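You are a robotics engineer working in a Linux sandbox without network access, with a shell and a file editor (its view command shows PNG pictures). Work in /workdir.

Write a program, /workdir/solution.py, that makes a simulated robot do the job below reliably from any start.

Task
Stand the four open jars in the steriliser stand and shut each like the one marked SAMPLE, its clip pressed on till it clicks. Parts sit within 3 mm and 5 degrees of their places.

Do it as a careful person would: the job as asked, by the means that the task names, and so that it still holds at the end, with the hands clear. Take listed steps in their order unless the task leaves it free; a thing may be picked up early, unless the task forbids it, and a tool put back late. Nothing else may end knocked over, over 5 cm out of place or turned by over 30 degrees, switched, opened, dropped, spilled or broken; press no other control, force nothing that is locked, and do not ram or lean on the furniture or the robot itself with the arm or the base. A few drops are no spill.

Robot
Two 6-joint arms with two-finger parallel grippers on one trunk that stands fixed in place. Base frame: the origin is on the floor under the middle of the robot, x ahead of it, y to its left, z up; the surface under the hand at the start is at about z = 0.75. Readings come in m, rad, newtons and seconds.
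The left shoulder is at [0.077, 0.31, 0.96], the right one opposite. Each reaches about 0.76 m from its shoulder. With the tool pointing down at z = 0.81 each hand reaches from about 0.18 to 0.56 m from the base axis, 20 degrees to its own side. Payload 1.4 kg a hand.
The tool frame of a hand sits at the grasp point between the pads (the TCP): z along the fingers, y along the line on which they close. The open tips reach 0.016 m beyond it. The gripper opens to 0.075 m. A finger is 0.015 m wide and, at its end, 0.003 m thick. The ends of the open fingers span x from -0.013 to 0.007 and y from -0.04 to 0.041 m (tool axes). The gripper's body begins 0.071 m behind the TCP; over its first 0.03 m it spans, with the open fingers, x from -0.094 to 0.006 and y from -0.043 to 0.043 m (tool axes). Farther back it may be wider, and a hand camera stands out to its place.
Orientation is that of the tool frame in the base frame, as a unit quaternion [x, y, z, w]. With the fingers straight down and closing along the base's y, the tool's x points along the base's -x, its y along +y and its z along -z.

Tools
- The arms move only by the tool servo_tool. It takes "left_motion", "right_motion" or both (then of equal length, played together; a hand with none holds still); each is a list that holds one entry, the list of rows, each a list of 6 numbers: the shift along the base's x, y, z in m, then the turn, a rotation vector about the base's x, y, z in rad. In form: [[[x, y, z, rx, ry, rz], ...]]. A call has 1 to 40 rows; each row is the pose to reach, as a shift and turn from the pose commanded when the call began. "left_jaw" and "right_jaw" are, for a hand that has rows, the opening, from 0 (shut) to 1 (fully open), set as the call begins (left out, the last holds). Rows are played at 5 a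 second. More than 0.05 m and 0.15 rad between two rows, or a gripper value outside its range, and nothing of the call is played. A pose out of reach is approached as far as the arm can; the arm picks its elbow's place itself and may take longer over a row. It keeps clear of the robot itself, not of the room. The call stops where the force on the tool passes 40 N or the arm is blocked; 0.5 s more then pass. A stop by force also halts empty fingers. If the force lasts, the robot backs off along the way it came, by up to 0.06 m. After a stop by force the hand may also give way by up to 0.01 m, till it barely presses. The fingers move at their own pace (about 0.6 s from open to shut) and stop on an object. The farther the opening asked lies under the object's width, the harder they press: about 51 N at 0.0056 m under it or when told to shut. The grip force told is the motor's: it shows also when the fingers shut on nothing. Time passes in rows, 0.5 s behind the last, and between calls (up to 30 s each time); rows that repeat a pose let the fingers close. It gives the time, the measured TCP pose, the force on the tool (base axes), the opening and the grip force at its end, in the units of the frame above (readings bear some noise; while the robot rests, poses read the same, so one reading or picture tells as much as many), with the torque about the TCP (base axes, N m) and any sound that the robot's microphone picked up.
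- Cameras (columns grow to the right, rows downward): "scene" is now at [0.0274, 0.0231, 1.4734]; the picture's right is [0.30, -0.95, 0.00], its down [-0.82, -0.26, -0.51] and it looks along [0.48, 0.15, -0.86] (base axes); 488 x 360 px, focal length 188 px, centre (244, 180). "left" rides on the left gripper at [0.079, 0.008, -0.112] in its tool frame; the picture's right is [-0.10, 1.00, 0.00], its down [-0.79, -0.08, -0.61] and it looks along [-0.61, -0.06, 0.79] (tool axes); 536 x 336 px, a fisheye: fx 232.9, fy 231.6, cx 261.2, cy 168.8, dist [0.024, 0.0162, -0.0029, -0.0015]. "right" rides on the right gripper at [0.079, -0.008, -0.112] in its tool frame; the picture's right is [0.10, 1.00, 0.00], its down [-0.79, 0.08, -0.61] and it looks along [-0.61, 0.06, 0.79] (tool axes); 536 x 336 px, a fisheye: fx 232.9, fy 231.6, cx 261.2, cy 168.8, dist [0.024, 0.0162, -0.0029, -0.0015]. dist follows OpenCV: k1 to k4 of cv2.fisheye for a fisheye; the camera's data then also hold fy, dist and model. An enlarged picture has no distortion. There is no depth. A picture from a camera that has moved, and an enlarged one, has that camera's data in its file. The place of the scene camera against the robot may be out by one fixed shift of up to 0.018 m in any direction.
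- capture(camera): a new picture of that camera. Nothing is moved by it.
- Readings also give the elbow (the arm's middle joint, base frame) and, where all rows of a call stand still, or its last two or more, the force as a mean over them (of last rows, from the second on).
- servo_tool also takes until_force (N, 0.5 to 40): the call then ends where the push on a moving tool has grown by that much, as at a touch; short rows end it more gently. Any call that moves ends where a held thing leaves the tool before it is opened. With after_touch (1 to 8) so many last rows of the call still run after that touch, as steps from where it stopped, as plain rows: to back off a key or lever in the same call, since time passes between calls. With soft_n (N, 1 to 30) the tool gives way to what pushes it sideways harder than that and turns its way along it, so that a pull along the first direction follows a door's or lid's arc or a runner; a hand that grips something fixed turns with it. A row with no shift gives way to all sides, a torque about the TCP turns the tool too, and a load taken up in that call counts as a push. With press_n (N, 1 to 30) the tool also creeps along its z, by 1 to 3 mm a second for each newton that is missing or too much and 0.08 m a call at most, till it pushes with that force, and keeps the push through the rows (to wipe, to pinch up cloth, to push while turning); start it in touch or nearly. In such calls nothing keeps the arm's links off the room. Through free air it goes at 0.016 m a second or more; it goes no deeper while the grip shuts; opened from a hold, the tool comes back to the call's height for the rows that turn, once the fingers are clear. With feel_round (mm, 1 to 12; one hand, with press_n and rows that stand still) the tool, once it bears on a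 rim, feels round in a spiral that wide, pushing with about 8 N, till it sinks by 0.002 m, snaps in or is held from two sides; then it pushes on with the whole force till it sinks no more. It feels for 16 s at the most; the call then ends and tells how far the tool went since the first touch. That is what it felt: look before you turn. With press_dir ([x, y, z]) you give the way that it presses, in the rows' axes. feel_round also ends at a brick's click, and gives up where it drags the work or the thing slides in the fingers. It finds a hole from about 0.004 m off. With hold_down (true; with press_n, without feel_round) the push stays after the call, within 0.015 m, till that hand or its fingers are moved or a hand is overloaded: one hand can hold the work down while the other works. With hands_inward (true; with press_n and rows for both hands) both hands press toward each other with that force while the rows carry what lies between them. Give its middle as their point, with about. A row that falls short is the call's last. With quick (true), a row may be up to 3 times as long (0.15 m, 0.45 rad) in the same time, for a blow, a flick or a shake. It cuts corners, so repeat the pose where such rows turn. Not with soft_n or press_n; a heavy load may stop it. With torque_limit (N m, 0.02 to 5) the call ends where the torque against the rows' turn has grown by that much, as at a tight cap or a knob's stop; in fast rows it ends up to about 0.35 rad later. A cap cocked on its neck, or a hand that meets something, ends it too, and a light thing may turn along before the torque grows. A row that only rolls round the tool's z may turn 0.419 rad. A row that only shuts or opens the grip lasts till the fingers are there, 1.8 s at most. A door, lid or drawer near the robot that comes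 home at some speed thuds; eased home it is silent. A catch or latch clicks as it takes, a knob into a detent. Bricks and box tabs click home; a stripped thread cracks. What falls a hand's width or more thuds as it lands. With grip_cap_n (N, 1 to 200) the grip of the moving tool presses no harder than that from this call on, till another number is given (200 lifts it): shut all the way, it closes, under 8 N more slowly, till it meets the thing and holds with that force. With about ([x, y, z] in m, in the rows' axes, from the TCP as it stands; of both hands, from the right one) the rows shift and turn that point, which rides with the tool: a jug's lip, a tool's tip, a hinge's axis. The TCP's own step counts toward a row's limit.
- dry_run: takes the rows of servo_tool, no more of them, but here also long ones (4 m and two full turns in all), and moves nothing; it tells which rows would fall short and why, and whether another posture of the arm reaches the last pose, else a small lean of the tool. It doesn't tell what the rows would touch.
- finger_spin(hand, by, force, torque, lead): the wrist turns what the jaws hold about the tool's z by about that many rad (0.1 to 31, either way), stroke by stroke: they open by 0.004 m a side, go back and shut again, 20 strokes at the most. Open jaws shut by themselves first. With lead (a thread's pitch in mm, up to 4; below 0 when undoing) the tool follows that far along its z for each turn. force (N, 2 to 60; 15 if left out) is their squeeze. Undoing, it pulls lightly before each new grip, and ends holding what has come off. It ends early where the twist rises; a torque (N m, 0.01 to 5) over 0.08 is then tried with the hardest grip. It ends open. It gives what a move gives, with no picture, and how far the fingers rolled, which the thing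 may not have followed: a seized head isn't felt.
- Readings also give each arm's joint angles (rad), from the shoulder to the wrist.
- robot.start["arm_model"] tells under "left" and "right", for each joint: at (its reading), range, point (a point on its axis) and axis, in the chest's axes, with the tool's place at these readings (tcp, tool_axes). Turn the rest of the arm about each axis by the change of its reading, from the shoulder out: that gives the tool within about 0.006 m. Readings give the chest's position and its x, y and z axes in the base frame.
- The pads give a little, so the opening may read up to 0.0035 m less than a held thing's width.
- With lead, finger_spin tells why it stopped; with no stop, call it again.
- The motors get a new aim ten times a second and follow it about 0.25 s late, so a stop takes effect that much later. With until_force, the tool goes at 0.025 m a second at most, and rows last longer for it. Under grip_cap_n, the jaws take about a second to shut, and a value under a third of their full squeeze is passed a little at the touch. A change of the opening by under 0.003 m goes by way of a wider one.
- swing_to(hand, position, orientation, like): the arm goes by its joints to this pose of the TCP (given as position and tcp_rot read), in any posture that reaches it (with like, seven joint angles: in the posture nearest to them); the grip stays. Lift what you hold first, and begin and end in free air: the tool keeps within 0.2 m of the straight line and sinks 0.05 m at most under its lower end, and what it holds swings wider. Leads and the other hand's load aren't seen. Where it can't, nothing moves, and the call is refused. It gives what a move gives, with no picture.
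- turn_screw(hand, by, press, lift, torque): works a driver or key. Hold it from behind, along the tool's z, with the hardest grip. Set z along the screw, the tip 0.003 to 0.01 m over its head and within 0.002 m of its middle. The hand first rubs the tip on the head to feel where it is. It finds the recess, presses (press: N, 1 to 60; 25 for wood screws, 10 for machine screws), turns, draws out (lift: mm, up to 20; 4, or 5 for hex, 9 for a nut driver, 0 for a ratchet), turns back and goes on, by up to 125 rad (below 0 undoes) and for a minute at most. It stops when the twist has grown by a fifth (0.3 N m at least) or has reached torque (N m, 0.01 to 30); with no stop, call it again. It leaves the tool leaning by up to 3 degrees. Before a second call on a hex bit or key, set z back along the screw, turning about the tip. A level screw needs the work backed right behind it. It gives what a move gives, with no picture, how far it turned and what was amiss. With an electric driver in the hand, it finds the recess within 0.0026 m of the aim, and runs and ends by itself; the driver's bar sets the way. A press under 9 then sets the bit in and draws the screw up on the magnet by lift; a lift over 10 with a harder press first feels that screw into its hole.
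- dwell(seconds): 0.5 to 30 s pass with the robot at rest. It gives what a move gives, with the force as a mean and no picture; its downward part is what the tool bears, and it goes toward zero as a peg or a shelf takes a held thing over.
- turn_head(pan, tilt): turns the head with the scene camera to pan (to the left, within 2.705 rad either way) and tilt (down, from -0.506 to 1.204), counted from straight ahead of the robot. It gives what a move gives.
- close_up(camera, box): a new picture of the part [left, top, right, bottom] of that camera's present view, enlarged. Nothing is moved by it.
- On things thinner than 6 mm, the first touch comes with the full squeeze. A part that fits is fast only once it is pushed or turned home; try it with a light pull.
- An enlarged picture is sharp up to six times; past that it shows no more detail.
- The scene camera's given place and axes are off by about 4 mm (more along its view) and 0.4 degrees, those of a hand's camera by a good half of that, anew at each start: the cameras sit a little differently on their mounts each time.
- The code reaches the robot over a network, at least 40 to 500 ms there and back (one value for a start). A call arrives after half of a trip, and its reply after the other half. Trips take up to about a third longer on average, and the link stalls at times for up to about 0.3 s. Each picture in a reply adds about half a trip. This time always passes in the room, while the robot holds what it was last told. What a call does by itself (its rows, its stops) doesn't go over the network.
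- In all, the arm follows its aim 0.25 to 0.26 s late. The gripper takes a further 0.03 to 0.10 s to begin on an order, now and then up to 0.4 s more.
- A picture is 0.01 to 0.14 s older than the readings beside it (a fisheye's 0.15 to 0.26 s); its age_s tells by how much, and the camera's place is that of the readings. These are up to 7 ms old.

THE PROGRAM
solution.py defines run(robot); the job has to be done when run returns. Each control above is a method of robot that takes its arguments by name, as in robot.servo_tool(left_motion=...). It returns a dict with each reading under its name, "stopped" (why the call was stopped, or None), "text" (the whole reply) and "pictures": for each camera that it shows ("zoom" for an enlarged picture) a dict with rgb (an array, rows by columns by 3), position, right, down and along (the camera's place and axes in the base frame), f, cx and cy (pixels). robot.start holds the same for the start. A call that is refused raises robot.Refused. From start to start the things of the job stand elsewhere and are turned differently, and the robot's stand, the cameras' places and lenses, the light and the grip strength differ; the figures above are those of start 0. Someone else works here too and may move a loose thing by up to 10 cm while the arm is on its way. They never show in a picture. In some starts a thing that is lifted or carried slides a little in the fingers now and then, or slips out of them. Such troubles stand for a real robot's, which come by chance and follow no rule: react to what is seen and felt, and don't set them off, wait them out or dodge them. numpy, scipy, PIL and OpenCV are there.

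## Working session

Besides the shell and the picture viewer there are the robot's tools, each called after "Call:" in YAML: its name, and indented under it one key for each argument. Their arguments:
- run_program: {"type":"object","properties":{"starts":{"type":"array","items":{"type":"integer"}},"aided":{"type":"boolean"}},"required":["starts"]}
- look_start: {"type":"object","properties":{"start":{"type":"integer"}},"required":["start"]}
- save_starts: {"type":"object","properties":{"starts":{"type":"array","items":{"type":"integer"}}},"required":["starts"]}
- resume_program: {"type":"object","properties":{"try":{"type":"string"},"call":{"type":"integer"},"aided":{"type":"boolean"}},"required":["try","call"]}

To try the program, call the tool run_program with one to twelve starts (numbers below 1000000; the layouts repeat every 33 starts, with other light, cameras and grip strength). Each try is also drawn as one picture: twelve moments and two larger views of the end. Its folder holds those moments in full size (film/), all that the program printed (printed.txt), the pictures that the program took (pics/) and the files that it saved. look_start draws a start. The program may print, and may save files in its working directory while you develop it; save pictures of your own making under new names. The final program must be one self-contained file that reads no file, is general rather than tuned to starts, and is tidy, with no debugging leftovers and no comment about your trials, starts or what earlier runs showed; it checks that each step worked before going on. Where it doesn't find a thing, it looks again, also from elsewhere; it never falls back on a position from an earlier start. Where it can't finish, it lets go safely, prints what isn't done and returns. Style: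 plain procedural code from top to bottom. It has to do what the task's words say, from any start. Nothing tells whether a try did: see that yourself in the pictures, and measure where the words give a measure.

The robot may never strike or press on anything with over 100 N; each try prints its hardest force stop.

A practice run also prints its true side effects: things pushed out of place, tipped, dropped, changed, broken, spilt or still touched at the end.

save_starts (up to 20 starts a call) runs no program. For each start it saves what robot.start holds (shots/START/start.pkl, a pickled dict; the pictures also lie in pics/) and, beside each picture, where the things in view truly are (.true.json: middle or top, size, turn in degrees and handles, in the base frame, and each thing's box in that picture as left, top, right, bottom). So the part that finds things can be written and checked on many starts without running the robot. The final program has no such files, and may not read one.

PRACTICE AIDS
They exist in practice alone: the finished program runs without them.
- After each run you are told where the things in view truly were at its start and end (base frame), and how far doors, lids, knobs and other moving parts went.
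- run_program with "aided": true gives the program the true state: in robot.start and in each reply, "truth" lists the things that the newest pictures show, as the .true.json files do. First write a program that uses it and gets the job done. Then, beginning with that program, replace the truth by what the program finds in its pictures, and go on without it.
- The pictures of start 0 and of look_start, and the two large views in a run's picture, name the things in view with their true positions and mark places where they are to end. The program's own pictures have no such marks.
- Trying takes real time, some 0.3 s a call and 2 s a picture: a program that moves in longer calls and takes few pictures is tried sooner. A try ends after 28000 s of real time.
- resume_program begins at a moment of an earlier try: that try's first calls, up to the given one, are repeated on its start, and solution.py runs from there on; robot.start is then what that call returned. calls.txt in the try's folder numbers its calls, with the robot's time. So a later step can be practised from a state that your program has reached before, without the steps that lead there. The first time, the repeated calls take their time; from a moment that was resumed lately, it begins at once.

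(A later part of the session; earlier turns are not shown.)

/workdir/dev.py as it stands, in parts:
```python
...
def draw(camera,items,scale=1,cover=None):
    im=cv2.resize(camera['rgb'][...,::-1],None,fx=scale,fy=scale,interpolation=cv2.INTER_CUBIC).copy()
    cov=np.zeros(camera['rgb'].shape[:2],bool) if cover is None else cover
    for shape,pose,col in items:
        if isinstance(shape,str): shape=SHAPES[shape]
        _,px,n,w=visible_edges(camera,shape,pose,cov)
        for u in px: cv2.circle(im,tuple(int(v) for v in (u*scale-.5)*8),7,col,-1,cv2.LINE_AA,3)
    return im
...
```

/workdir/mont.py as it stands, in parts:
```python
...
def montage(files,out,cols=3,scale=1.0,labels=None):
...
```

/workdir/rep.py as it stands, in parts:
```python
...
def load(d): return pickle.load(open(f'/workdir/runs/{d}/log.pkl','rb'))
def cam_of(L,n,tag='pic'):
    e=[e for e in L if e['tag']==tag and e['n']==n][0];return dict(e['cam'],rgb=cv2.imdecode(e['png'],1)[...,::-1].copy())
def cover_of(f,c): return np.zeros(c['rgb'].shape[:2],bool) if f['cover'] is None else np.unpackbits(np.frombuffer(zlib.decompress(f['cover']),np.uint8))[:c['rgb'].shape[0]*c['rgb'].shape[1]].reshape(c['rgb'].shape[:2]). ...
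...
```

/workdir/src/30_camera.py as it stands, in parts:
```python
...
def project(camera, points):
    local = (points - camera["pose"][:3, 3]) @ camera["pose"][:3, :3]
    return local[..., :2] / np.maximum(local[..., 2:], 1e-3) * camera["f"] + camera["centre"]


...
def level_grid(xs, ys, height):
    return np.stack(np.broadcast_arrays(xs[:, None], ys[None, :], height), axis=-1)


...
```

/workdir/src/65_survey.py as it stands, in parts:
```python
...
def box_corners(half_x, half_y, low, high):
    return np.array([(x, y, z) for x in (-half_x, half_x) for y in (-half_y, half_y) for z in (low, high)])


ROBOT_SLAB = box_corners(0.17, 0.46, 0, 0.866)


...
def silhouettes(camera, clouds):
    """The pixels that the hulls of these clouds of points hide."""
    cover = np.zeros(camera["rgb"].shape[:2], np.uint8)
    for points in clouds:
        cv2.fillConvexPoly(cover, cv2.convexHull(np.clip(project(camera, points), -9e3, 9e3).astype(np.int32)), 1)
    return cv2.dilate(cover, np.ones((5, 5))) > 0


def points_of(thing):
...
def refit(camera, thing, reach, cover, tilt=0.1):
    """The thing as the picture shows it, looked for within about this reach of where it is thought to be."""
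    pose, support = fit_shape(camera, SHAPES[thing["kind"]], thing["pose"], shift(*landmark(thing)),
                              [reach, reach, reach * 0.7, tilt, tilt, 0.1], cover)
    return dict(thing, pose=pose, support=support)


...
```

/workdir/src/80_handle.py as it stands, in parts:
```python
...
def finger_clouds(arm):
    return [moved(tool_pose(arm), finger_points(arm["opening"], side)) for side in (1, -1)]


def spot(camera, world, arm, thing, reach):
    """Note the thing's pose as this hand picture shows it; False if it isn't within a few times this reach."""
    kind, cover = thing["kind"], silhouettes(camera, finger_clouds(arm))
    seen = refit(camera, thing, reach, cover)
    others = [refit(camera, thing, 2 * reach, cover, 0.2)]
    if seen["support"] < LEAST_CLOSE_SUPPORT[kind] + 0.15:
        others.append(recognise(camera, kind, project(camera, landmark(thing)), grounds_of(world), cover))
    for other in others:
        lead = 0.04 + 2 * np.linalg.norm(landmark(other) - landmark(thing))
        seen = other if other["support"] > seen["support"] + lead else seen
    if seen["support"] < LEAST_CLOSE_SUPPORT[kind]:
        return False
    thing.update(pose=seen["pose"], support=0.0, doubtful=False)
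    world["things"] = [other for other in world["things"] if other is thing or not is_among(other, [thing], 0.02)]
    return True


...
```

```bash
cd /workdir; cat src/70_plan.py; cat exp/drag.py; cat exp/dbg.py; cat exp/slab.py
```

```text
# ---------------------------------------------------------------- choosing holds

HOVER = 0.04
EXTRA_MOVE = 4.0
SHOULDER_ROOM = 0.068
RAIL_OFFSET = 0.013


def holds(place, pinch, width, leans, spins=EVERY_YAW, twist=0.0, room=0.02, **traits):
    """Ways to hold a part: the point of the tool that pinch gives for each lean comes to this place in the part.
    Each has the tool's pose in the part's frame for all the spins that come to the same. The traits are
    play: how far from the width the fingers may come to rest;
    thin: whether the fingertips have to touch what the part lies on;
    slews: the yaws and tilts by which a light part may be taken askew, for the fingers to turn it square;
    upright: whether the hold only works on a part that stands;
    seats: whether the camera measures the part well enough in it to seat it. The others serve to fetch it."""
    return [{"pinch": shift(*pinch(lean)), "width": width, "opening": min(width + room, FULL_OPENING), "spins": spins,
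             "tools": np.array([turn("z", spin) @ shift(*place) @ turn("y", -lean) @ turn("z", twist) @ DOWN
                                @ np.linalg.inv(shift(*pinch(lean))) for spin in spins]),
             "cost": 0.0, "play": 0.003, "thin": False, "slews": [(0, 0)], "upright": False, "seats": False, **traits}
            for lean in np.radians(leans)]


def pad(depth):
    return lambda lean: (0, 0, depth)


def fingertip(lean):
    """The point level with the lowest corner of a leaning finger, a little way in from that corner."""
    x = 0.003 * np.tanh(4 * lean)
    return x, 0, 0.015 + (0.006 - abs(x)) * np.tan(abs(lean))


LEANS = [*range(-30, 40, 5), *range(40, 66, 2)]
FAR_LEANS = range(36, 66, 2)
ALONG, ACROSS = (0, np.pi), (np.pi / 2, -np.pi / 2)
OFF_TAB = np.radians(np.arange(30, 331, 6))
SLANTS = np.radians([32, 49, -32, -49])
SLEWS = [(0, 0), (0.26, 0), (-0.26, 0)]
TIPPED = [(yaw, tilt) for yaw, _ in SLEWS for tilt in (0, 0.45, -0.45, 0.55, -0.55, 0.65, -0.65)]
KNOB = {"slews": SLEWS, "upright": True}
# The dearer holds turn a part over, take a far one by its near edge, or twist the hand to keep its camera up.
HOLDS = {
    "jar": [*holds((0, 0, 0.0605), pad(0.007), 0.057, LEANS, seats=True),
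            *holds((0, 0, 0.036), pad(0.004), 0.055, range(-140, 141, 10), cost=1, seats=True),
            *holds((0, 0, 0.014), pad(0.008), 0.053, range(110, 146, 5), cost=3)],
    "ring": [hold for side in (1, -1) for hold in holds((0, 0.0257 * side, 0), fingertip, 0.0052, LEANS,
                                                        OFF_TAB - side * np.pi / 2, room=0.012, thin=True, seats=True)],
    "lid": [*holds((0, 0, 0.0095), pad(0.01), 0.057, LEANS, seats=True),
            *holds((-0.006, 0, 0.01), pad(0.013), 0.056, FAR_LEANS[:8], cost=2),
            *holds((-0.011, 0, 0.01), pad(0.013), 0.055, FAR_LEANS[4:8], np.radians(np.arange(0, 360, 5)), cost=8)],
    "clip": [*holds((0, 0, 0.0385), pad(0.01), 0.017, LEANS, ALONG, seats=True, **KNOB),
             *holds((0, 0, 0.037), pad(0.01), 0.015, LEANS, ACROSS, cost=0.5, **KNOB),
             *holds((0, 0, 0.018), pad(0.0105), 0.066, range(-180, 180, 10), ALONG, cost=2, play=0.006, slews=SLEWS),
             *holds((-0.004, 0, 0.0385), pad(0.013), 0.017, FAR_LEANS, ALONG, cost=3, **KNOB),
             *holds((-0.024, 0, 0.027), pad(0.01), 0.0155, FAR_LEANS, ACROSS, cost=3, **KNOB),
             *(hold for slant in SLANTS for hold in holds((0, 0, 0.0385), pad(0.01), 0.022, LEANS[6::2],
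                                                          slant + ALONG, cost=3, upright=True)),
             *(hold for twist in ACROSS for hold in holds((0, 0, 0.035), pad(0.009), 0.012, [90], ALONG, twist, 0.04,
                                                          cost=5, slews=TIPPED))],
}
# A lid that no hold reaches is dragged over the table, with the shut fingertips on its top.
DRAGS = [dict(hold, cost=cost) for inset, cost in ((0.008, 0), (0.018, 4)) for twist in (0, *ACROSS)
         for hold in holds((-inset, 0, 0.021), pad(0.016), 0.0, range(10, 66, 5), twist=twist, room=0.0)]


def margins_of(heights):
    """The height map widened by the room that a hand must have, and by the room that it should have."""
    return widened(heights, 0.004), widened(heights, 0.012)


def tool_costs(arm, tools, opening, margins):
    """How awkward each pose of the tool is; infinite where it is out of reach or the hand would hit something."""
    costs = np.full(len(tools), np.inf)
    near = np.linalg.norm(tools[:, :2, 3] - arm["base"][:2], axis=1) < 0.75
    chosen = np.flatnonzero(near & (tools[:, 2, 2] < -0.4))
    if len(chosen) == 0:
        return costs
    joints = joints_for(arm, tools[chosen])
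    room = np.minimum(room_in_joints(joints), room_in_joints(joints_for(arm, shift(z=HOVER) @ tools[chosen])))
    chosen, joints, room = chosen[room > 0.06], joints[room > 0.06], room[room > 0.06]
    hand, sight = hand_points(opening), moved(tools[chosen], np.linspace([0.03, 0, 0], arm["mount"][:3, 3], 6)[1:-1])
    points = moved(tools[chosen], hand)
    tight, loose = (points[..., 2] - height_at(heights, points) for heights in margins)
    cramped = (loose < np.clip(-hand[:, 2] * 0.2, -0.002, 0.012)).any(axis=1)
    blind = (sight[..., 2] + 0.012 < height_at(margins[0], sight)).any(axis=1)
    lean = np.arccos(np.clip(-tools[chosen, 2, 2], -1, 1))
    awkward = (lean / 0.6)**2 + (joints[:, 4] / 0.7)**2 + (joints[:, 5] / 1.3)**2 + np.maximum(0.25 - room, 0) * 10
    for miss in arm["misses"]:
        awkward += 2 * np.exp(-((joints - miss)**2).sum(axis=1) / 0.1)
    from_shoulder = np.linalg.norm(points[..., :2] - arm["base"][:2], axis=2).min(axis=1)
    free = (tight.min(axis=1) > -0.002) & (from_shoulder > SHOULDER_ROOM)
    costs[chosen] = np.where(free, awkward + 2 * cramped + 4 * blind, np.inf)
    return costs


def hold_costs(arm, hold, poses, margins):
    """How awkward a hold is for each of these poses of a part (rows) in each of its spins (columns)."""
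    costs = tool_costs(arm, (poses[:, None] @ hold["tools"]).reshape(-1, 4, 4), hold["opening"], margins)
    costs = costs.reshape(len(poses), len(hold["tools"])) + hold["cost"] / 2
    return np.where(hold["upright"] & (poses[:, 2, 2:3] < 0.7), np.inf, costs)


def cost_table(arms, kind, poses, margins):
    """The least cost for each of these poses of a part (rows) with each arm and hold (columns)."""
    return np.array([hold_costs(arm, hold, poses, margins).min(axis=1) for arm in arms for hold in HOLDS[kind]]).T


def rail_costs(hold, pose):
    """How badly the inner fingertip misses the rails of the rack in each spin of a hold on a ring.
    Between the rails the fingers would grip the rack, and outside them they would tip the ring."""
    corners = [(2 * hold["pinch"][0, 3], side * hold["opening"] / 2, 0.015) for side in (1, -1)]
    aside = np.abs(moved(pose @ hold["tools"], corners)[..., 1] - pose[1, 3]).min(axis=1)
    return ((aside - RAIL_OFFSET) / 0.002)**2


def best_grip(arm, hold, pose, margins):
    """The cost of taking a part with this hold, the tool's pose for it, and the part's pose in the fingers."""
    pinch = shift(*(hold["tools"][0] @ hold["pinch"])[:3, 3])
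    pivot = shift(*(pose @ pinch)[:3, 3])
    slewed = np.array([about(pivot, "z", yaw) @ pose @ about(pinch, "y", tilt) for yaw, tilt in hold["slews"]])
    costs = hold_costs(arm, hold, slewed, margins) + (np.square(hold["slews"]) @ [11, 2])[:, None]
    if hold["thin"]:
        costs += np.minimum(rail_costs(hold, pose), 3)
    slew, spin = np.unravel_index(np.argmin(costs), costs.shape)
    tool = hold["tools"][spin]
    return costs[slew, spin], slewed[slew] @ tool, np.linalg.inv(tool)


def taking_costs(arms, thing, margins):
    return np.array([best_grip(arm, hold, thing["pose"], margins)[0] for arm in arms for hold in HOLDS[thing["kind"]]])


def resting_poses(world, thing, heights):
    """Poses on free spots of the board in which a part can wait for another hold or the other hand."""
    kind = thing["kind"]
    spots = moved(world["board"], level_grid(np.arange(-0.12, 0.13, 0.03), np.arange(-0.36, 0.37, 0.03), 0.0))
    spots = spots[height_at(widened(heights, 0.05), spots) < BOARD + 0.001]
    rests = RESTS[kind][:2 if kind == "clip" or kind == "jar" and thing["pose"][2, 2] < 0.7 else 1]
    return np.array([shift(*place) @ shift(z=height) @ turn("z", yaw) @ turn("y", tilt) @ shift(z=-LANDMARKS[kind][0])
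                     for tilt, height, yaws, _ in rests for yaw in (yaws[:1] if kind == "ring" else yaws)
                     for place in spots]).reshape(-1, 4, 4)


def first_move(arms, thing, taking, poses, table, onward, detours):
    """The first move on a thing's cheapest way. The table tells the costs of holding it at each pose (row),
    and onward what it costs to leave it there; so many times it may be put down on the way."""
    for _ in range(detours):
        onward = np.minimum(onward, (table + (table + onward[:, None]).min(axis=0)).min(axis=1) + EXTRA_MOVE)
    totals = taking + table + onward[:, None]
    row, column = np.unravel_index(np.argmin(totals), totals.shape)
    arm, hold = divmod(column, len(HOLDS[thing["kind"]]))
    return {"cost": totals[row, column] + 3 * thing["missed"], "least": taking.min(), "thing": thing, "arm": arms[arm],
            "hold": HOLDS[thing["kind"]][hold], "goal": poses[row], "stack": None, "row": row}


def seat_poses(world, cup, kind):
    """The poses in which the next part may sit on a stack; a clip keeps clear of the ring's tab."""
    stack = world["stacks"][cup]
    seat = shift(*(stack[0]["pose"] if stack else world["stand"] @ shift(*CUP_PLACES[cup]))[:2, 3], PLATE + SEATS[kind])
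    poses = np.array([seat @ turn("z", yaw) for yaw in (EVERY_YAW[:12] if kind == "clip" else [0])])
    return poses[np.abs(poses[:, :3, 1] @ stack[1]["pose"][:3, 0]) < 0.8] if kind == "clip" else poses


def strays_at(world, cup):
    """The loose things that lie on a cup or its stack, the topmost first."""
    centre = (world["stand"] @ shift(*CUP_PLACES[cup]))[:2, 3]
    strays = [thing for thing in world["things"]
              if np.linalg.norm(points_of(thing)[:, :2] - centre, axis=1).min() < 0.03]
    return sorted(strays, key=lambda thing: -landmark(thing)[2])


def plan_seating(arms, world, cup, kind):
    """The next move that brings a part of this kind to this cup; None if there is no way."""
    seats, strays = seat_poses(world, cup, kind), strays_at(world, cup)
    if len(strays) > 1 or strays and strays[0]["kind"] != kind:
        return plan_fetching(arms, world, strays[0])
    seating = 1.5 * cost_table(arms, kind, seats, margins_of(heights_of(world, world["stacks"][cup] + strays)))
    seating[:, [not hold["seats"] for _ in arms for hold in HOLDS[kind]]] = np.inf
    for detours in (0, 3):
        moves = []
        for thing in strays or [thing for thing in world["things"] if thing["kind"] == kind]:
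            heights = heights_of(world, [thing])
            margins = margins_of(heights)
            rests = resting_poses(world, thing, heights) if detours else seats[:0]
            table = np.r_[seating, cost_table(arms, kind, rests, margins)]
            onward = np.r_[np.zeros(len(seats)), np.full(len(rests), np.inf)]
            taking = taking_costs(arms, thing, margins)
            moves.append(first_move(arms, thing, taking, np.r_[seats, rests], table, onward, detours))
        moves = [move for move in moves if np.isfinite(move["cost"])]
        move = min(moves, key=lambda move: move["cost"] - move["least"], default=None)
        if move and move["cost"] - move["least"] < seating.min() + EXTRA_MOVE:
            break
    return dict(move, stack=world["stacks"][cup]) if move and move["row"] < len(seats) else move


def with_full_stacks(world, heights):
    heights = heights.copy()
    for place in CUP_PLACES:
        add_block(heights, moved(world["stand"] @ shift(*place), SHAPES["sample"][:, :3]))
    return heights


def plan_dragging(arms, world, lid):
    """The move that drags a lid over level ground toward where a hold reaches it; None if there is none."""
    heights, pose, moves = heights_of(world, [lid]), lid["pose"], []
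    margins, rim = margins_of(heights), points_of(lid)[::5]
    touches = [(*best_grip(arm, hold, pose, margins)[:2], arm, hold) for arm, hold in product(arms, DRAGS)]
    for way in (turn("z", yaw)[:3, 0] for yaw in EVERY_YAW):
        lengths = np.arange(0.02, 0.12, 0.01)
        clear = height_at(heights, rim + np.outer(lengths, way)[:, None]).max(axis=1) < landmark(lid)[2]
        lengths = lengths[np.cumprod(clear) > 0]
        goals = np.reshape([shift(*way * length) @ pose for length in lengths], (-1, 4, 4))
        onward = cost_table(arms, "lid", goals, margins).min(axis=1) + 50 * lengths
        if np.isfinite(onward).any():
            stroke = shift(*way * min(lengths[np.argmin(onward)], 0.04))
            moves += [{"cost": cost + tool_costs(arm, (stroke @ tool)[None], 0.0, margins)[0] + 2 * onward.min(),
                       "thing": lid, "arm": arm, "hold": hold, "goal": stroke @ pose, "stack": None}
                      for cost, tool, arm, hold in touches if np.isfinite(cost)]
    return min((move for move in moves if np.isfinite(move["cost"])), key=lambda move: move["cost"], default=None)


def plan_fetching(arms, world, thing):
    """The next move that brings a thing to a free spot where the hands get at it well; None if there is none."""
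    heights = heights_of(world, [thing])
    margins, rests = margins_of(with_full_stacks(world, heights)), resting_poses(world, thing, heights)
    rests = rests[np.linalg.norm(rests[:, :2, 3] - thing["pose"][:2, 3], axis=1) > 0.07]
    if len(rests) == 0:
        return None
    table = cost_table(arms, thing["kind"], rests, margins)
    onward = np.minimum(table.reshape(len(rests), len(arms), -1).min(axis=2), EXTRA_MOVE).sum(axis=1)
    onward[rests[:, 2, 2] < 0.7] = np.inf
    move = first_move(arms, thing, taking_costs(arms, thing, margins_of(heights)), rests, table, onward, 3)
    if np.isfinite(move["cost"]):
        return move
    return plan_dragging(arms, world, thing) if thing["kind"] == "lid" else None


def plan_clearing(arms, world, thing):
    """The next move that fetches a thing, or else a neighbour that may be in the way; None if there is none."""
    near = [other for other in loose_parts(world) if is_near(other["pose"], thing["pose"], 0.09, np.inf)]
    near.sort(key=lambda other: np.linalg.norm(landmark(other) - landmark(thing)))
    return next(filter(None, (plan_fetching(arms, world, other) for other in near)), None)


def will_be_shut_in(arms, world, thing):
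    """Whether a thing will be out of reach once the stand is full, or much harder to get at than before."""
    heights = heights_of(world, world["things"])
    now = taking_costs(arms, thing, margins_of(heights)).min()
    return taking_costs(arms, thing, margins_of(with_full_stacks(world, heights))).min() >= now + 2.5


DRAGS=holds((-0.016, 0, 0.015), lowest_corner, 0.0, range(20, 60, 2), room=0)


# ======== development harness
import pickle,copy,traceback,time as _time,base64,zlib
LOG=[];KEEP=[];_N=[0];_T=[0.0];LIMIT={'moves':30}
def _slim(x):
    if isinstance(x,dict):
        if 'rgb' in x: return {k:(np.zeros(v.shape[:2]+(0,),np.uint8) if k=='rgb' else _slim(v)) for k,v in x.items() if k!='log'}
        return {k:_slim(v) for k,v in x.items() if k!='both'}
    if isinstance(x,list): return [_slim(v) for v in x]
    return copy.deepcopy(x)
def note(tag,**k): LOG.append(dict(k,tag=tag,n=_N[0],t=_T[0]))
def _flush(): pickle.dump(LOG,open('log.pkl','wb'))
class _Done(Exception): pass
class _Spy:
    def __init__(s,r): s.r=r;s.start=r.start;s.Refused=r.Refused
    def __getattr__(s,name):
        def f(**k):
            _N[0]+=1;rep=getattr(s.r,name)(**k)
            if 'time_s' in rep: _T[0]=rep['time_s']
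            if name=='close_up' and rep.get('truth'): note('truth',truth=rep['truth'])
            if name not in('close_up','capture'):
                txt=rep['text'];snd=[l for l in txt.split('\n') if any(w in l.lower() for w in('sound','click','thud','heard','crack'))]
                note('call',name=name,stopped=rep['stopped'],snd=snd,text=txt if rep['stopped'] or snd else None,r={q:rep[q] for q in rep if 'force' in q or 'width' in q})
            return rep
        return f
_close_up=close_up
def close_up(*a):
    c=_close_up(*a);c['n']=_N[0];c['name']=a[1]
    if a[1]!='scene': note('pic',cam={k:v for k,v in c.items() if k!='rgb'},png=cv2.imencode('.jpg',c['rgb'][...,::-1],[cv2.IMWRITE_JPEG_QUALITY,98,cv2.IMWRITE_JPEG_SAMPLING_FACTOR,cv2.IMWRITE_JPEG_SAMPLING_FACTOR_444])[1])
    return c
_overview=overview
def overview(*a):
    c=_overview(*a);note('view',cam={k:v for k,v in c.items() if k!='rgb'},png=cv2.imencode('.jpg',c['rgb'][...,::-1].astype(np.uint8),[cv2.IMWRITE_JPEG_QUALITY,97,cv2.IMWRITE_JPEG_SAMPLING_FACTOR,cv2.IMWRITE_JPEG_SAMPLING_FACTOR_444])[1]);return c
_fit_shape=fit_shape
def fit_shape(camera,shape,guess,frame,spread,cover=None):
    pose,s=_fit_shape(camera,shape,guess,frame,spread,cover)
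    if camera.get('name','scene')!='scene':
        kind=[k for k in SHAPES if SHAPES[k] is shape]
        note('fit',pic=camera['n'],campose=camera['pose'],kind=kind[0] if kind else None,shape=None if kind else shape.astype(np.float32),guess=guess,frame=frame,spread=spread,pose=pose,support=s,by=traceback.extract_stack()[-2].name,cover=None if cover is None else zlib.compress(np.packbits(cover).tobytes()))
    return pose,s
_play=play
def play(robot,arm,rows,opening=None):
    r=_play(robot,arm,rows,opening)
    note('play',arm=arm['name'],by=traceback.extract_stack()[-2].name,rows=len(rows),tip=tip_pose(arm),joints=arm['joints'].copy(),lag=arm['command']-arm['joints'],opening=arm['opening'],load=arm['load']);return r
_creep=creep
def creep(robot,arm,target,*a,**k):
    note('creep',target=target,tol=a,start=step_between(tip_pose(arm),target));m=_creep(robot,arm,target,*a,**k);note('crept',miss=step_between(tip_pose(arm),target));return m
_take=take
def take(*a):
    r=_take(*a);note('took',ok=r,opening=a[2]['opening']);return r
_put=put
def put(*a):
    r=_put(*a);note('put',ok=r,pose=a[3]['pose'],off=min([(np.linalg.inv(a[1]['stand'])@a[3]['pose'])[:3,3]-[*c,SEATS[a[3]['kind']]] for c in CUP_PLACES],key=np.linalg.norm));return r
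def _tap(name):
    f=globals()[name]
    def g(*a,**k):
        note('in',f=name);r=f(*a,**k);note('out',f=name,r=r);return r
    globals()[name]=g
for _f in ('square_up','search','lower','press_home','clip_offset','drag','calibrate'): _tap(_f)
_anchor=anchor
def anchor(robot,arm,joints):
    j=arm['joints'].copy();by=traceback.extract_stack()[-2].name;_anchor(robot,arm,joints)
    note('anchor',by=by,command=joints.copy(),joints=j,after=arm['joints'].copy())
    if by=='play': note('out',f='anchor',r=None)
_sbh=stand_by_holes
def stand_by_holes(c,st):
    r=_sbh(c,st);note('holes',pic=c['n'],step=None if r is None else step_between(st,r));return r
_next_move=next_move
def next_move(arms,world):
    note('state',state=pickle.dumps(_slim([arms,world])));_flush();KEEP[:]=arms,world
    if LIMIT['moves']<=0: raise _Done()
    LIMIT['moves']-=1
    t=_time.process_time();m=_next_move(arms,world)
    if m: note('move',kind=m['thing']['kind'],arm=m['arm']['name'],pose=m['thing']['pose'].copy(),goal=m['goal'],final=m['stack'] is not None,cost=m['cost'],hold=m['hold']['tools'][0],cpu=_time.process_time()-t)
    return m
_run=run
def main(robot): _run(robot)
def run(robot):
    try: main(_Spy(robot))
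    except _Done: pass
    except Exception: print(traceback.format_exc()[-900:])
    finally:
        if KEEP: note('state',state=pickle.dumps(_slim(KEEP)))
        _flush()
def main(robot):
    arms=new_arms(robot.start);a=arms[1]
    robot.turn_head(pan=0,tilt=1.03);P=[robot.capture(camera='scene')['pictures']['scene']]
    for pose in (shift(.28,-.2,.97)@turn('z',2.0)@DOWN,shift(.25,-.42,.95)@turn('z',1.2)@DOWN):
        travel(robot,a,joints_for(a,pose[None])[0],UNKNOWN);P.append(robot.close_up(camera='right',box=[100,0,436,336])['pictures']['zoom']);P.append(robot.capture(camera='right')['pictures']['right'])
    pickle.dump(P,open('P.pkl','wb'))
    travel(robot,a,joints_for(a,(shift(.21,-.16,.97)@DOWN)[None])[0],UNKNOWN)
    print(robot.dry_run(right_motion=[[[0,0,-.02*k,0,0,0] for k in range(1,12)]])['text'][:500])
```

```bash
cd /workdir; cat src/10_geometry.py src/30_camera.py src/50_space.py; cat exp/rings.py; cat rep.py | head -60
```

```text
"""Stand four jars in the steriliser stand and shut each with a ring, a lid and a clip.

The scene camera finds the parts. Each arm is calibrated on the stand's grid of holes.
The hand cameras measure every part before it is gripped, in the fingers, and once it is put down.
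Poses are 4 x 4 matrices in the base frame; lengths are in metres and angles in radians.
"""
from contextlib import suppress
from itertools import product

import cv2
import numpy as np
from scipy.optimize import least_squares
from scipy.spatial import cKDTree
from scipy.spatial.transform import Rotation

# ---------------------------------------------------------------- poses

DOWN = np.diag([-1.0, 1.0, -1.0, 1.0])


def shift(x=0.0, y=0.0, z=0.0):
    pose = np.eye(4)
    pose[:3, 3] = x, y, z
    return pose


def turn(axis, angle):
    i, j = {"x": (1, 2), "y": (2, 0), "z": (0, 1)}[axis]
    pose = np.eye(4)
    pose[i, i] = pose[j, j] = np.cos(angle)
    pose[j, i], pose[i, j] = np.sin(angle), -np.sin(angle)
    return pose


def about(frame, axis, angle):
    """The turn about an axis of this frame."""
    return frame @ turn(axis, angle) @ np.linalg.inv(frame)


def as_pose(steps):
    """The poses of 6-vectors that hold a shift and a rotation vector."""
    steps = np.array(steps, float)
    poses = np.tile(np.eye(4), steps.shape[:-1] + (1, 1))
    poses[..., :3, :3] = Rotation.from_rotvec(steps[..., 3:]).as_matrix()
    poses[..., :3, 3] = steps[..., :3]
    return poses


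def step_between(start, end):
    """The shift and rotation vector, in base axes, that lead from one pose to another."""
    rotation = Rotation.from_matrix(end[:3, :3] @ start[:3, :3].T)
    return np.r_[end[:3, 3] - start[:3, 3], rotation.as_rotvec()]


def moved(poses, points):
    """Points given in the frame of each pose, in the outer frame."""
    return np.asarray(points) @ np.swapaxes(poses[..., :3, :3], -1, -2) + poses[..., None, :3, 3]


def upright(pose):
    """The pose turned about its origin by the least angle that makes its z point up."""
    axis = np.cross(pose[:3, 2], [0, 0, 1])
    angle = np.arccos(np.clip(pose[2, 2], -1, 1))
    result = as_pose(np.r_[pose[:3, 3], axis * angle / (np.linalg.norm(axis) + 1e-12)])
    result[:3, :3] = result[:3, :3] @ pose[:3, :3]
    return result


# ---------------------------------------------------------------- pictures

def camera_of(picture, pose=None):
    """A picture as a pinhole camera, at the given pose or else at the one that came with it."""
    if pose is None:
        pose = shift(*picture["position"])
        axes = np.array([picture["right"], picture["down"], picture["along"]]).T
        pose[:3, :3] = Rotation.from_matrix(axes).as_matrix()
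    return {"pose": pose, "f": picture["f"], "centre": np.array([picture["cx"], picture["cy"]]),
            "rgb": picture["rgb"]}


def project(camera, points):
    local = (points - camera["pose"][:3, 3]) @ camera["pose"][:3, :3]
    return local[..., :2] / np.maximum(local[..., 2:], 1e-3) * camera["f"] + camera["centre"]


def on_level(camera, pixels, height):
    """The points at this height that the pixels show."""
    rays = np.c_[(pixels - camera["centre"]) / camera["f"], np.ones(len(pixels))] @ camera["pose"][:3, :3].T
    return camera["pose"][:3, 3] + rays * (height - camera["pose"][2, 3]) / rays[:, 2:]


def sample(image, pixels):
    pixels = (pixels - 0.5).astype(np.float32)
    return cv2.remap(image, pixels[..., 0], pixels[..., 1], cv2.INTER_LINEAR, borderMode=cv2.BORDER_REPLICATE)


def level_grid(xs, ys, height):
    return np.stack(np.broadcast_arrays(xs[:, None], ys[None, :], height), axis=-1)


def close_up(robot, name, lens, pose, middle, half):
    size = np.array(lens["rgb"].shape[1::-1])
    middle = np.clip(middle, half, size - half)
    box = np.r_[middle - half, middle + half].tolist()
    return camera_of(robot.close_up(camera=name, box=box)["pictures"]["zoom"], pose)


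def scene_view(robot, scene, point, focal):
    """An enlarged scene picture round a point, with this focal length."""
    half = np.array(scene["rgb"].shape[1::-1]) / 2 * scene["f"] / focal
    return close_up(robot, "scene", scene, scene["pose"], project(scene, np.asarray(point)), half)


def hand_view(robot, arm, point, radius):
    """An enlarged hand picture that shows this much round a point, taken once the arm has come to rest."""
    play(robot, arm, [arm["command"]])
    pose, lens = tool_pose(arm) @ arm["mount"], arm["lens"]
    local = (point - pose[:3, 3]) @ pose[:3, :3]
    aside = np.linalg.norm(local[:2]) + 1e-9
    middle = local[:2] / aside * np.arctan2(aside, local[2]) * lens["f"] + [lens["cx"], lens["cy"]]
    half = np.clip(np.arctan2(radius, np.linalg.norm(local)) * lens["f"], 45, 120)
    return close_up(robot, arm["name"], lens, pose, middle, np.array([half, half]))


# ---------------------------------------------------------------- free space

TABLE, BOARD, PLATE = 0.75, 0.762, 0.765
CELL, CLEARANCE = 0.002, 0.035
MAP_X, MAP_Y = np.arange(0.0, 0.9, CELL), np.arange(-0.7, 0.8, CELL)
# Sections of a finger in the tool frame: z, x of its back, and its thickness.
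FINGER = np.array([(0.015, -0.006, 0.003), (0.0, -0.018, 0.007), (-0.02, -0.037, 0.012),
                   (-0.04, -0.06, 0.022), (-0.056, -0.096, 0.03)])
FINGER_FRONT = 0.006


def finger_points(opening, side):
    levels = np.r_[FINGER[0, 0], 0.008, np.arange(0, -0.057, -0.014)]
    backs, thicknesses = (np.interp(-levels, -FINGER[:, 0], FINGER[:, k]) for k in (1, 2))
    return np.array([(x, side * (opening / 2 + y), z) for z, back, thickness in zip(levels, backs, thicknesses)
                     for x in np.linspace(back, FINGER_FRONT, 3) for y in (0, thickness)])


def hand_points(opening):
    """Points on the fingers, the palm, the wrist and the camera, in the tool frame."""
    palm = [(x, y, -0.062) for x in (-0.094, -0.069, -0.044, -0.019, 0.006) for y in (-0.045, -0.015, 0.015, 0.045)]
    body = [(x, y, -0.088) for x in (-0.094, -0.069, -0.044, -0.019, 0.006) for y in (-0.043, 0.043)]
    wrist = [(-0.044 + x, y, z) for x, y in ((-0.031, 0), (0, -0.031), (0, 0.031), (0.031, -0.02), (0.031, 0.02))
             for z in (-0.115, -0.15, -0.24)]
    camera = [(x, y, z) for x, z in ((0.068, -0.118), (0.085, -0.1), (0.11, -0.118)) for y in (-0.024, 0, 0.024)]
    return np.r_[finger_points(opening, 1), finger_points(opening, -1), palm, body, wrist, camera]


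def cells_of(points):
    cells = np.rint((points[..., :2] - [MAP_X[0], MAP_Y[0]]) / CELL).astype(int)
    return np.clip(cells, 0, [len(MAP_X) - 1, len(MAP_Y) - 1])


def height_at(heights, points):
    cells = cells_of(points)
    return heights[cells[..., 0], cells[..., 1]]


def add_block(heights, points):
    """Raise the height map to the top of these points, all over their outline."""
    block = np.zeros_like(heights)
    cv2.fillConvexPoly(block, cv2.convexHull(cells_of(points)[:, ::-1].astype(np.int32)), points[:, 2].max())
    np.maximum(heights, block, out=heights)


def widened(heights, margin):
    size = 2 * round(margin / CELL) + 1
    return cv2.dilate(heights, cv2.getStructuringElement(cv2.MORPH_ELLIPSE, (size, size)))


def travel(robot, arm, goal, heights, load=np.zeros((0, 3)), opening=None):
    """Rise, cross over everything in the height map and come down at the goal joints; False if that fails."""
    line = np.linspace(arm["joints"], goal, int(np.abs(goal - arm["joints"]).max() / 0.05) + 2)
    poses = np.array([tool_pose(arm, joints) for joints in line])
    points = moved(poses, np.r_[hand_points(FULL_OPENING), load])
    climb = (height_at(widened(heights, 0.034), points) + CLEARANCE - points[..., 2]).max(axis=1)
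    poses[:, 2, 3] = np.maximum(poses[:, 2, 3], (poses[:, 2, 3] + climb).max())
    path = np.clip(joints_for(arm, poses, STRETCHED), JOINT_LOW, JOINT_HIGH)
    if np.abs(path[0] - arm["joints"]).max() > 0.01 and not play(robot, arm, legs_between(arm, arm["joints"], path[0])):
        return False
    if not play(robot, arm, leg(arm, arm["command"], path, 6), opening):
        return False
    anchor(robot, arm, arm["command"])
    return arrive(robot, arm, goal)


def park(robot, arm, heights):
    """Take the hand to the side, out of the scene camera's view and the other arm's way."""
    pose = shift(0.18, 0.48 * arm["side"], 1.0) @ turn("z", arm["side"]) @ DOWN
    for _ in range(4):
        if np.linalg.norm(step_between(tool_pose(arm), pose)[:3]) < 0.05:
            break
        travel(robot, arm, joints_for(arm, pose[None])[0], heights)



def main(robot):
    arms=new_arms(robot.start);arm=arms[0]
    for a in arms: park(robot,a,UNKNOWN)
    world=first_look(robot);calibrate(robot,arm,world['stand'],UNKNOWN);park(robot,arm,UNKNOWN)
    survey(robot,world);rng=np.random.default_rng(int(arm['offsets'][0]*1e6)%1000)
    note('state',state=pickle.dumps(_slim([arms,world])))
    fails=0
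    for k in range(22):
        rings=sorted([t for t in world['things'] if t['kind']=='ring'],key=lambda t:t['pose'][0,3])
        if not rings: break
        ring=rings[k%len(rings)];mg=margins_of(heights_of(world,[ring]))
        c=np.array([best_grip(arm,h,ring['pose'],mg)[0] if 0<=np.degrees(np.arccos(-h['tools'][0][2,2]))<41 and (h['pinch'][0,3]>=0) else np.inf for h in HOLDS['ring']])
        if not np.isfinite(c).any(): continue
        hold=HOLDS['ring'][rng.choice(np.flatnonzero(c<c.min()+1.3))];o=arm['origin']
        note('move',kind='ring',arm='left',pose=ring['pose'].copy(),goal=ring['pose'].copy(),final=False,cost=0,hold=hold['tools'][0],cpu=0)
        if take(robot,world,arm,ring,hold):
            put(robot,world,arm,ring,hold,upright(ring['pose']),None)
        else: fails+=1
        arm['origin']=o;_flush()
        if sum(t['kind']=='ring' for t in world['things'])<4:
            park(robot,arm,UNKNOWN);survey(robot,world)
    print(fails)
"""rep.py RUN [from_move to_move] : what a logged try did"""
from dev import *
import zlib
def load(d): return pickle.load(open(f'/workdir/runs/{d}/log.pkl','rb'))
def cam_of(L,n,tag='pic'):
    e=[e for e in L if e['tag']==tag and e['n']==n][0];return dict(e['cam'],rgb=cv2.imdecode(e['png'],1)[...,::-1].copy())
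def cover_of(f,c): return np.zeros(c['rgb'].shape[:2],bool) if f['cover'] is None else np.unpackbits(np.frombuffer(zlib.decompress(f['cover']),np.uint8))[:c['rgb'].shape[0]*c['rgb'].shape[1]].reshape(c['rgb'].shape[:2]).astype(bool)
def mm(v): return '('+' '.join('%.1f'%(x*1e3) for x in v[:3])+('|'+' '.join('%.1f'%np.degrees(x) for x in v[3:]) if len(v)>3 else '')+')'
def lean(T): return np.degrees(np.arccos(np.clip(-T[2,2],-1,1)))
def show(d,ns,out='pics/m.png',cols=4,scale=.75,plain=False):
    L=load(d);ims=[]
    for n in ns:
        c=cam_of(L,n);im=c['rgb'][...,::-1].copy()
        for f,col in zip([] if plain else [e for e in L if e['tag']=='fit' and e['pic']==n],((255,255,0),(0,255,0),(255,0,255),(0,255,255))):
            im=draw(dict(c,rgb=im[...,::-1],pose=f.get('campose',c['pose'])),[(f['kind'] or f['shape'],f['pose'],col)],cover=cover_of(f,c))
        ims.append(im[::-1,::-1].copy())
    montage(ims,out,cols,scale,[str(n) for n in ns])
def report(d,a=0,b=99,plays=False):
    L=load(d);k=-1;line='';quiet=False;last=None
    for e in L:
        t=e['tag']
        if t=='move': k+=1
        if not a<=max(k,0)<=b: continue
        if t=='move': print('\n#%d n%d t%d %s %s %d° %s->%s %s cost %.1f cpu %.0f'%(k,e['n'],e['t'],e['kind'],e['arm'],lean(e['hold']),(e['pose'][:3,3]*1e3).round(),(e['goal'][:3,3]*1e3).round(),'SEAT' if e['final'] else 'rest',e['cost'],e['cpu']))
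        elif t=='in' and e['f']=='search': quiet=True
        elif t=='out' and e['f']=='search': quiet=False
        elif t=='fit' and e['by']!='sight_stand' and not quiet and (e['pic'],e['by'])!=last: last=e['pic'],e['by'];print('  fit%d %s %s %.2f %s'%(e['pic'],e['by'],e['kind'],e['support'],mm(step_between(e['guess'],e['pose']))))
        elif t=='creep': tg=e['target'];line='  creep '+mm(e['start'][:3])
        elif t=='play' and e['by']=='creep': line+=' '+mm(step_between(e['tip'],tg)[:3])
        elif t=='play' and (plays or e['by']=='press_home'): print('  play',e['n'],e['by'],e['rows'],mm(e['tip'][:3,3]),(e['lag']*1e3).round(),'w%.1f'%(e['opening']*1e3),e['load'])
        elif t=='crept': print(line,'rot',np.degrees(e['miss'][3:]).round(1))
        elif t=='call' and (e['stopped'] or e['snd']): print('  !!',e['n'],e['stopped'],e['snd'])
        elif t=='out': print('  ',e['f'],e['r'])
        elif t=='took': print('  took',e['ok'],'%.1f'%(e['opening']*1e3))
        elif t=='put': print('  put',e['ok'],mm(e['pose'][:3,3]),mm(e['off']) if 'off' in e else '')
        elif t=='holes': print('  holes',e['pic'],e['step'] if e['step'] is None else mm(e['step']))
def brief(d):
    L=load(d);out=[];k=-1
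    for e in L:
        t=e['tag']
        if t=='move': k+=1;out.append('%d %s%s%d%s'%(k,e['kind'][0].upper(),e['arm'][0],round(lean(e['hold'])),'' if e['final'] else '~'))
        elif t=='call' and (e['stopped'] or (e['snd'] and e['snd']!=['heard: snap'])):
            w='[%d %s %s]'%(e['n'],(e['stopped'] or '')[:70],' '.join(e['snd']))
            if out: out[-1]+=w
            else: out.append(w)
        elif out and t=='out' and (e['f'] in('square_up','search','anchor','push') or e['f'] in('lower','press_home') and not e['r']): out[-1]+=' '+{'square_up':'SQ','search':'SEARCH','anchor':'ANCH','lower':'re','press_home':'NOCLICK','push':'PUSH'}[e['f']]
        elif t=='took' and not e['ok']: out[-1]+=' NOTAKE'
        elif t=='put': out[-1]+=(' %.1f'%(np.linalg.norm(e['off'][:2])*1e3) if np.linalg.norm(e['off'])<.02 else '')+('' if e['ok'] else ' NOPUT')
    arms,world=pickle.loads([e for e in L if e['tag']=='state'][-1]['state'])
    print(d,'t%d'%L[-1]['t'],[len(s) for s in world['stacks']],'loose',[t['kind'] for t in world['things'] if t['kind']!='sample'],'|','|'.join(o for o in out if len(sys.argv)>3 or any(w in o for w in('NO','[','re re','SQ SQ','SEARCH','ANCH'))or '.' in o and float(o.split()[-1])>2.2)[:700],'moves',k+1)
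if sys.argv[1:2]==['b']:
    for d in sorted(glob.glob('/workdir/runs/%s*'%sys.argv[2])):
        try: brief(os.path.basename(d))
        except Exception as x: print(d,repr(x))
elif __name__=='__main__': report(sys.argv[1],*map(int,sys.argv[2:]))
```

```bash
cd /workdir; cat t56.py; cat sh.py; cat t55.py; ls runs 2>/dev/null | tail -15; ls
```

```text
from rep import *
n=0
for d in sorted(sum([glob.glob('runs/%s*'%p) for p in sys.argv[1:]],[])):
    d=os.path.basename(d)
    try: L=load(d)
    except: continue
    prev=None
    for i,e in enumerate(L):
        if e['tag']=='move': mv=e
        if e['tag']=='crept': cr=e
        if e['tag']=='creep': tg=e['target']
        if e['tag']=='play':
            if e['by']=='press_home' and prev['by']!='press_home':
                ok=any(q['tag']=='call' and q['n']==e['n'] and q['snd'] for q in L[i-3:i+1])
                st=step_between(tg,e['tip']);loc=np.r_[st[:3]@tg[:3,:3],st[3:]@tg[:3,:3]];s0=-cr['miss'];l0=np.r_[s0[:3]@tg[:3,:3],s0[3:]@tg[:3,:3]]
                n+=1
                if not ok or n%6==0: print(d,e['n'],mv['arm'][0],round(lean(mv['hold'])),'ok' if ok else 'NO',mm(l0),mm(loc),(e['lag']*1e3).round(),e['joints'].round(1))
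            prev=e
print(n)
"""sh.py RUN:pic,pic RUN:pic ... -> pics/m.png"""
src=open('rep.py').read().split("if sys.argv[1:2]")[0];exec(src)
ims=[]
for a in sys.argv[1:]:
    d,ns=a.split(':');plain=d.endswith('p');d=d.rstrip('p')
    for n in ns.split(','):
        show(d,[int(n)],'pics/_t.png',cols=1,scale=.66,plain=plain);ims.append(cv2.resize(cv2.imread('pics/_t.png'),(354,354)))
while len(ims)%min(4,len(ims)): ims.append(ims[0]*0)
c=min(4,len(ims));cv2.imwrite('pics/m.png',np.concatenate([np.concatenate(ims[i:i+c],1) for i in range(0,len(ims),c)]))
from rep import *
exec(open('src/90_job.py').read())
def state(d,k):
    arms,w=pickle.loads([e for e in load(d) if e['tag']=='state'][k]['state'])
    for a in arms: a['both']=arms
    return arms,w
if __name__=='__main__':
    arms,w=state(sys.argv[1],int(sys.argv[2]))
    print(w['stand'][:3,3],np.degrees(np.arctan2(w['stand'][1,0],w['stand'][0,0])),w['board'][:3,3],[a['origin'] for a in arms],[a['offsets'] for a in arms])
    for t in loose_parts(w):
        if t['pose'][0,3]>.62:
            print(t['kind'],t['pose'][:3,3],t['pose'][:3,2],will_be_shut_in(arms,w,t),taking_costs(arms,t,margins_of(heights_of(w,[t]))).min())
            if t['kind']=='lid':
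                mg=margins_of(heights_of(w,[t]))
                xs=np.arange(.63,.72,.01);ys=np.arange(-.12,.2,.01)
                for x in xs[::-1]:
                    P=np.array([shift(x,y,t['pose'][2,3]) for y in ys[::-1]])
                    c=cost_table(arms,'lid',P,mg).min(axis=1)
                    print('%.2f'%x,' '.join('%2.0f'%v if np.isfinite(v) else ' .' for v in c))
                print('    ',' '.join('%2d'%abs(round(y*100)) for y in ys[::-1]))
                print(plan_pushing(arms,w,t) is not None)
037_start158
037_start159
038_start155
039_start154
039_start160
039_start161
039_start162
039_start163
039_start164
039_start165
039_start166
039_start167
039_start168
039_start169
039_start170
build.sh
data.py
dev.py
exp
k0.py
lint.py
lst.py
mkresume.py
mont.py
ortho.py
ov.py
pics
plan.py
rep.py
runs
sh.py
shots
solution.py
src
start0
t1.py
t10.py
t11.py
t12.py
t13.py
t14.py
t15.py
t16.py
t17.py
t18.py
t19.py
t2.py
t20.py
t21.py
t22.py
t23.py
t24.py
t25.py
t26.py
t27.py
t28.py
t29.py
t2b.py
t3.py
t30.py
t31.py
t32.py
t33.py
t34.py
t35.py
t36.py
t37.py
t38.py
t39.py
t4.py
t40.py
t41.py
t42.py
t43.py
t44.py
t45.py
t46.py
t47.py
t48.py
t49.py
t4b.py
t5.py
t50.py
t51.py
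t52.py
t53.py
t54.py
t55.py
t56.py
t57.py
t58.py
t59.py
t6.py
t60.py
t61.py
t62.py
t63.py
t64.py
t65.py
t66.py
t70.py
t71.py
t72.py
t73.py
t74.py
t75.py
```

```bash
cd /workdir; python3 - <<'E'
import re
p='src/65_survey.py';s=open(p).read()
s=s.replace('''ROBOT_SLAB = box_corners(0.17, 0.46, 0, 0.866)
''','''ROBOT_SLAB = level_grid(np.linspace(0, 0.17, 18), np.linspace(-0.46, 0.46, 47), 0.866).reshape(-1, 3)
''')
s=s.replace('''    for points in clouds:
        cv2.fillConvexPoly(cover, cv2.convexHull(np.clip(project(camera, points), -9e3, 9e3).astype(np.int32)), 1)
''','''    for points in clouds:
        ahead = points[(points - camera["pose"][:3, 3]) @ camera["pose"][:3, 2] > 0.01]
        if len(ahead):
            cv2.fillConvexPoly(cover, cv2.convexHull(np.clip(project(camera, ahead), -9e3, 9e3).astype(np.int32)), 1)
''')
open(p,'w').write(s)
p='src/80_handle.py';s=open(p).read()
s=s.replace('''    kind, cover = thing["kind"], silhouettes(camera, finger_clouds(arm))
    seen = refit''','''    kind, cover = thing["kind"], silhouettes(camera, [*finger_clouds(arm), ROBOT_SLAB])
    seen = refit''')
open(p,'w').write(s)
E
grep -n "ROBOT_SLAB" src/*.py; cat dev.py | head -30; grep -n "def edge_support" -A32 src/40_shapes.py; grep -n "def fit_shape" -A40 src/40_shapes.py
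```

```text
src/65_survey.py:70:ROBOT_SLAB = level_grid(np.linspace(0, 0.17, 18), np.linspace(-0.46, 0.46, 47), 0.866).reshape(-1, 3)
src/65_survey.py:241:    return ground_of(world, [ROBOT_SLAB, *blocks_of(world, without)])
src/80_handle.py:18:    kind, cover = thing["kind"], silhouettes(camera, [*finger_clouds(arm), ROBOT_SLAB])
"""development helpers (not part of the solution)"""
import os
os.environ['OMP_NUM_THREADS']='1';os.environ['OPENBLAS_NUM_THREADS']='1'
import glob,pickle,time,json,sys
for _f in sorted(glob.glob('/workdir/src/[0-8]*.py')): exec(compile(open(_f).read(),_f,'exec'))
from mont import montage
np.set_printoptions(precision=4,suppress=True,linewidth=170)
cv2.setNumThreads(1)
def draw(camera,items,scale=1,cover=None):
    im=cv2.resize(camera['rgb'][...,::-1],None,fx=scale,fy=scale,interpolation=cv2.INTER_CUBIC).copy()
    cov=np.zeros(camera['rgb'].shape[:2],bool) if cover is None else cover
    for shape,pose,col in items:
        if isinstance(shape,str): shape=SHAPES[shape]
        _,px,n,w=visible_edges(camera,shape,pose,cov)
        for u in px: cv2.circle(im,tuple(int(v) for v in (u*scale-.5)*8),7,col,-1,cv2.LINE_AA,3)
    return im
def pics(x):
    if isinstance(x,dict):
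        if 'rgb' in x: return [x]
        return sum([pics(v) for v in x.values()],[])
    if isinstance(x,(list,tuple)): return sum([pics(v) for v in x],[])
    return []
108:def edge_support(camera, shape, pose, cover, slack=1.2):
109-    """The share of a shape's edges that the picture confirms at this pose."""
110-    _, pixels, normals, weights = visible_edges(camera, shape, pose, cover)
111-    if len(pixels) < 12:
112-        return 0.0
113-    strength, exact = edges_across(camera, pixels, normals, int(3 * slack))
114-    return np.average((strength * np.exp(-0.5 * (exact / slack)**2)).max(1), weights=weights)
115-
116-
117-def align(camera, shape, guess, frame, spread, cover, centre, scatter, count):
118-    """Pull the edges of a shape onto those of the picture from many starting points round a centre.
119-    Poses count in units of the spread, from the guess, in the frame's axes. Gives the best few."""
120-    def pose_at(values):
121-        return frame @ as_pose(values * spread) @ np.linalg.inv(frame) @ guess
122-
123-    points, pixels, normals, weights = visible_edges(camera, shape, pose_at(centre), cover)
124-    if len(pixels) < 12:
125-        return []
126-    nudges = pose_at(centre + np.eye(6) * 1e-3) @ np.linalg.inv(pose_at(centre))
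127-    slopes = ((project(camera, moved(nudges, points)) - pixels) * normals).sum(-1).T * 1e3
128-    reach = int(np.clip(2.5 * scatter * np.linalg.norm(slopes, axis=1).max(), 6, 60))
129-    strength, exact = edges_across(camera, pixels, normals, reach)
130-    strongest = np.argsort(-strength, axis=1)[:, :max(4, reach // 2)]
131-    strength, exact = (np.take_along_axis(table, strongest, 1) for table in (strength, exact))
132-    gaps = exact[:, None, :] - np.arange(-reach, reach + 1)[:, None]
133-    squares = (slopes[:, :, None] * slopes[:, None, :]).reshape(-1, 36)
134-    steps = np.random.default_rng(0).normal(0, scatter, (count, 6))
135-    steps[0], rows = 0, np.arange(len(pixels))
136-    for slack in (5, 3, 2, 1.2) if count > 1 else (2, 1.2):
137-        pull = strength[:, None, :] * np.exp(-0.5 * (gaps / slack)**2)
138-        match, nearest = pull.max(2), np.take_along_axis(exact, pull.argmax(2), 1)
139-        for _ in range(4):
140-            columns = np.clip(np.rint(steps @ slopes.T) + reach, 0, 2 * reach).astype(int)
152:def fit_shape(camera, shape, guess, frame, spread, cover=None):
153-    """The pose near the guess at which a shape's edges match the picture best, and how well they do.
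154-    The spread tells how far the guess may be off, as a shift and a turn in the frame's axes."""
155-    cover = np.zeros(camera["rgb"].shape[:2], bool) if cover is None else cover
156-    problem = (camera, shape, guess, frame, np.array(spread), cover)
157-    results = [(-1.0, guess, 0.0)]
158-    for values, pose in align(*problem, np.zeros(6), 1.0, 120):
159-        for scatter, count in ((0.25, 20), (0.0, 1)):
160-            values, pose = (align(*problem, values, scatter, count) or [(values, pose)])[0]
161-        support = edge_support(camera, shape, pose, cover)
162-        results.append((support - 0.005 * values @ values, pose, support))
163-    return max(results, key=lambda result: result[0])[1:]
164-
165-
```

```bash
cd /workdir; cat > t76.py <<'E'
from rep import *
d='039_start164';L=load(d);ims=[]
for n in (570,977,1169,1361,1555):
    c=cam_of(L,n);f=[e for e in L if e['tag']=='fit' and e['pic']==n][0];c['pose']=f['campose']
    cover=cover_of(f,c)|silhouettes(c,[ROBOT_SLAB])
    th={'kind':'lid','pose':f['guess']}
    a=refit(c,th,.005,cover);b=refit(c,th,.01,cover,.2)
    print(n,'old %.2f'%f['support'],[(round(q['support'],2),q['pose'][:3,3],q['pose'][:3,2].round(2)) for q in (a,b)],c['pose'][:3,3])
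    im=draw(c,[('lid',a['pose'],(0,255,0)),('lid',b['pose'],(255,0,255))],cover=cover);im[cover]=im[cover]*.7+np.array([0,0,70])
    ims.append(im[::-1,::-1].copy())
montage(ims,'pics/m.png',3,.7,list('abcde'))
E
python3 t76.py
```

```text
570 old 0.31 [(np.float64(0.65), array([ 0.2154, -0.1585,  0.7632]), array([-0.41,  0.01,  0.91])), (np.float64(0.69), array([ 0.2146, -0.1585,  0.7643]), array([-0.42,  0.02,  0.91]))] [ 0.1249 -0.1456  0.9287]
977 old 0.35 [(np.float64(0.7), array([ 0.2114, -0.1572,  0.7594]), array([-0.41,  0.01,  0.91])), (np.float64(0.71), array([ 0.2114, -0.1573,  0.7597]), array([-0.43,  0.02,  0.9 ]))] [ 0.1268 -0.1667  0.9326]
1169 old 0.07 [(0.0, array([ 0.2127, -0.1604,  0.7599]), array([-0.39,  0.01,  0.92])), (0.0, array([ 0.2127, -0.1604,  0.7599]), array([-0.39,  0.01,  0.92]))] [ 0.1063 -0.1491  0.9161]
1361 old 0.16 [(0.0, array([ 0.2128, -0.1602,  0.7598]), array([-0.39,  0.01,  0.92])), (0.0, array([ 0.2128, -0.1602,  0.7598]), array([-0.39,  0.01,  0.92]))] [ 0.1133 -0.1582  0.922 ]
1555 old 0.28 [(np.float64(0.62), array([ 0.215 , -0.1585,  0.7627]), array([-0.39,  0.01,  0.92])), (np.float64(0.67), array([ 0.2134, -0.1584,  0.7648]), array([-0.4 ,  0.02,  0.92]))] [ 0.1255 -0.1491  0.9307]
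```

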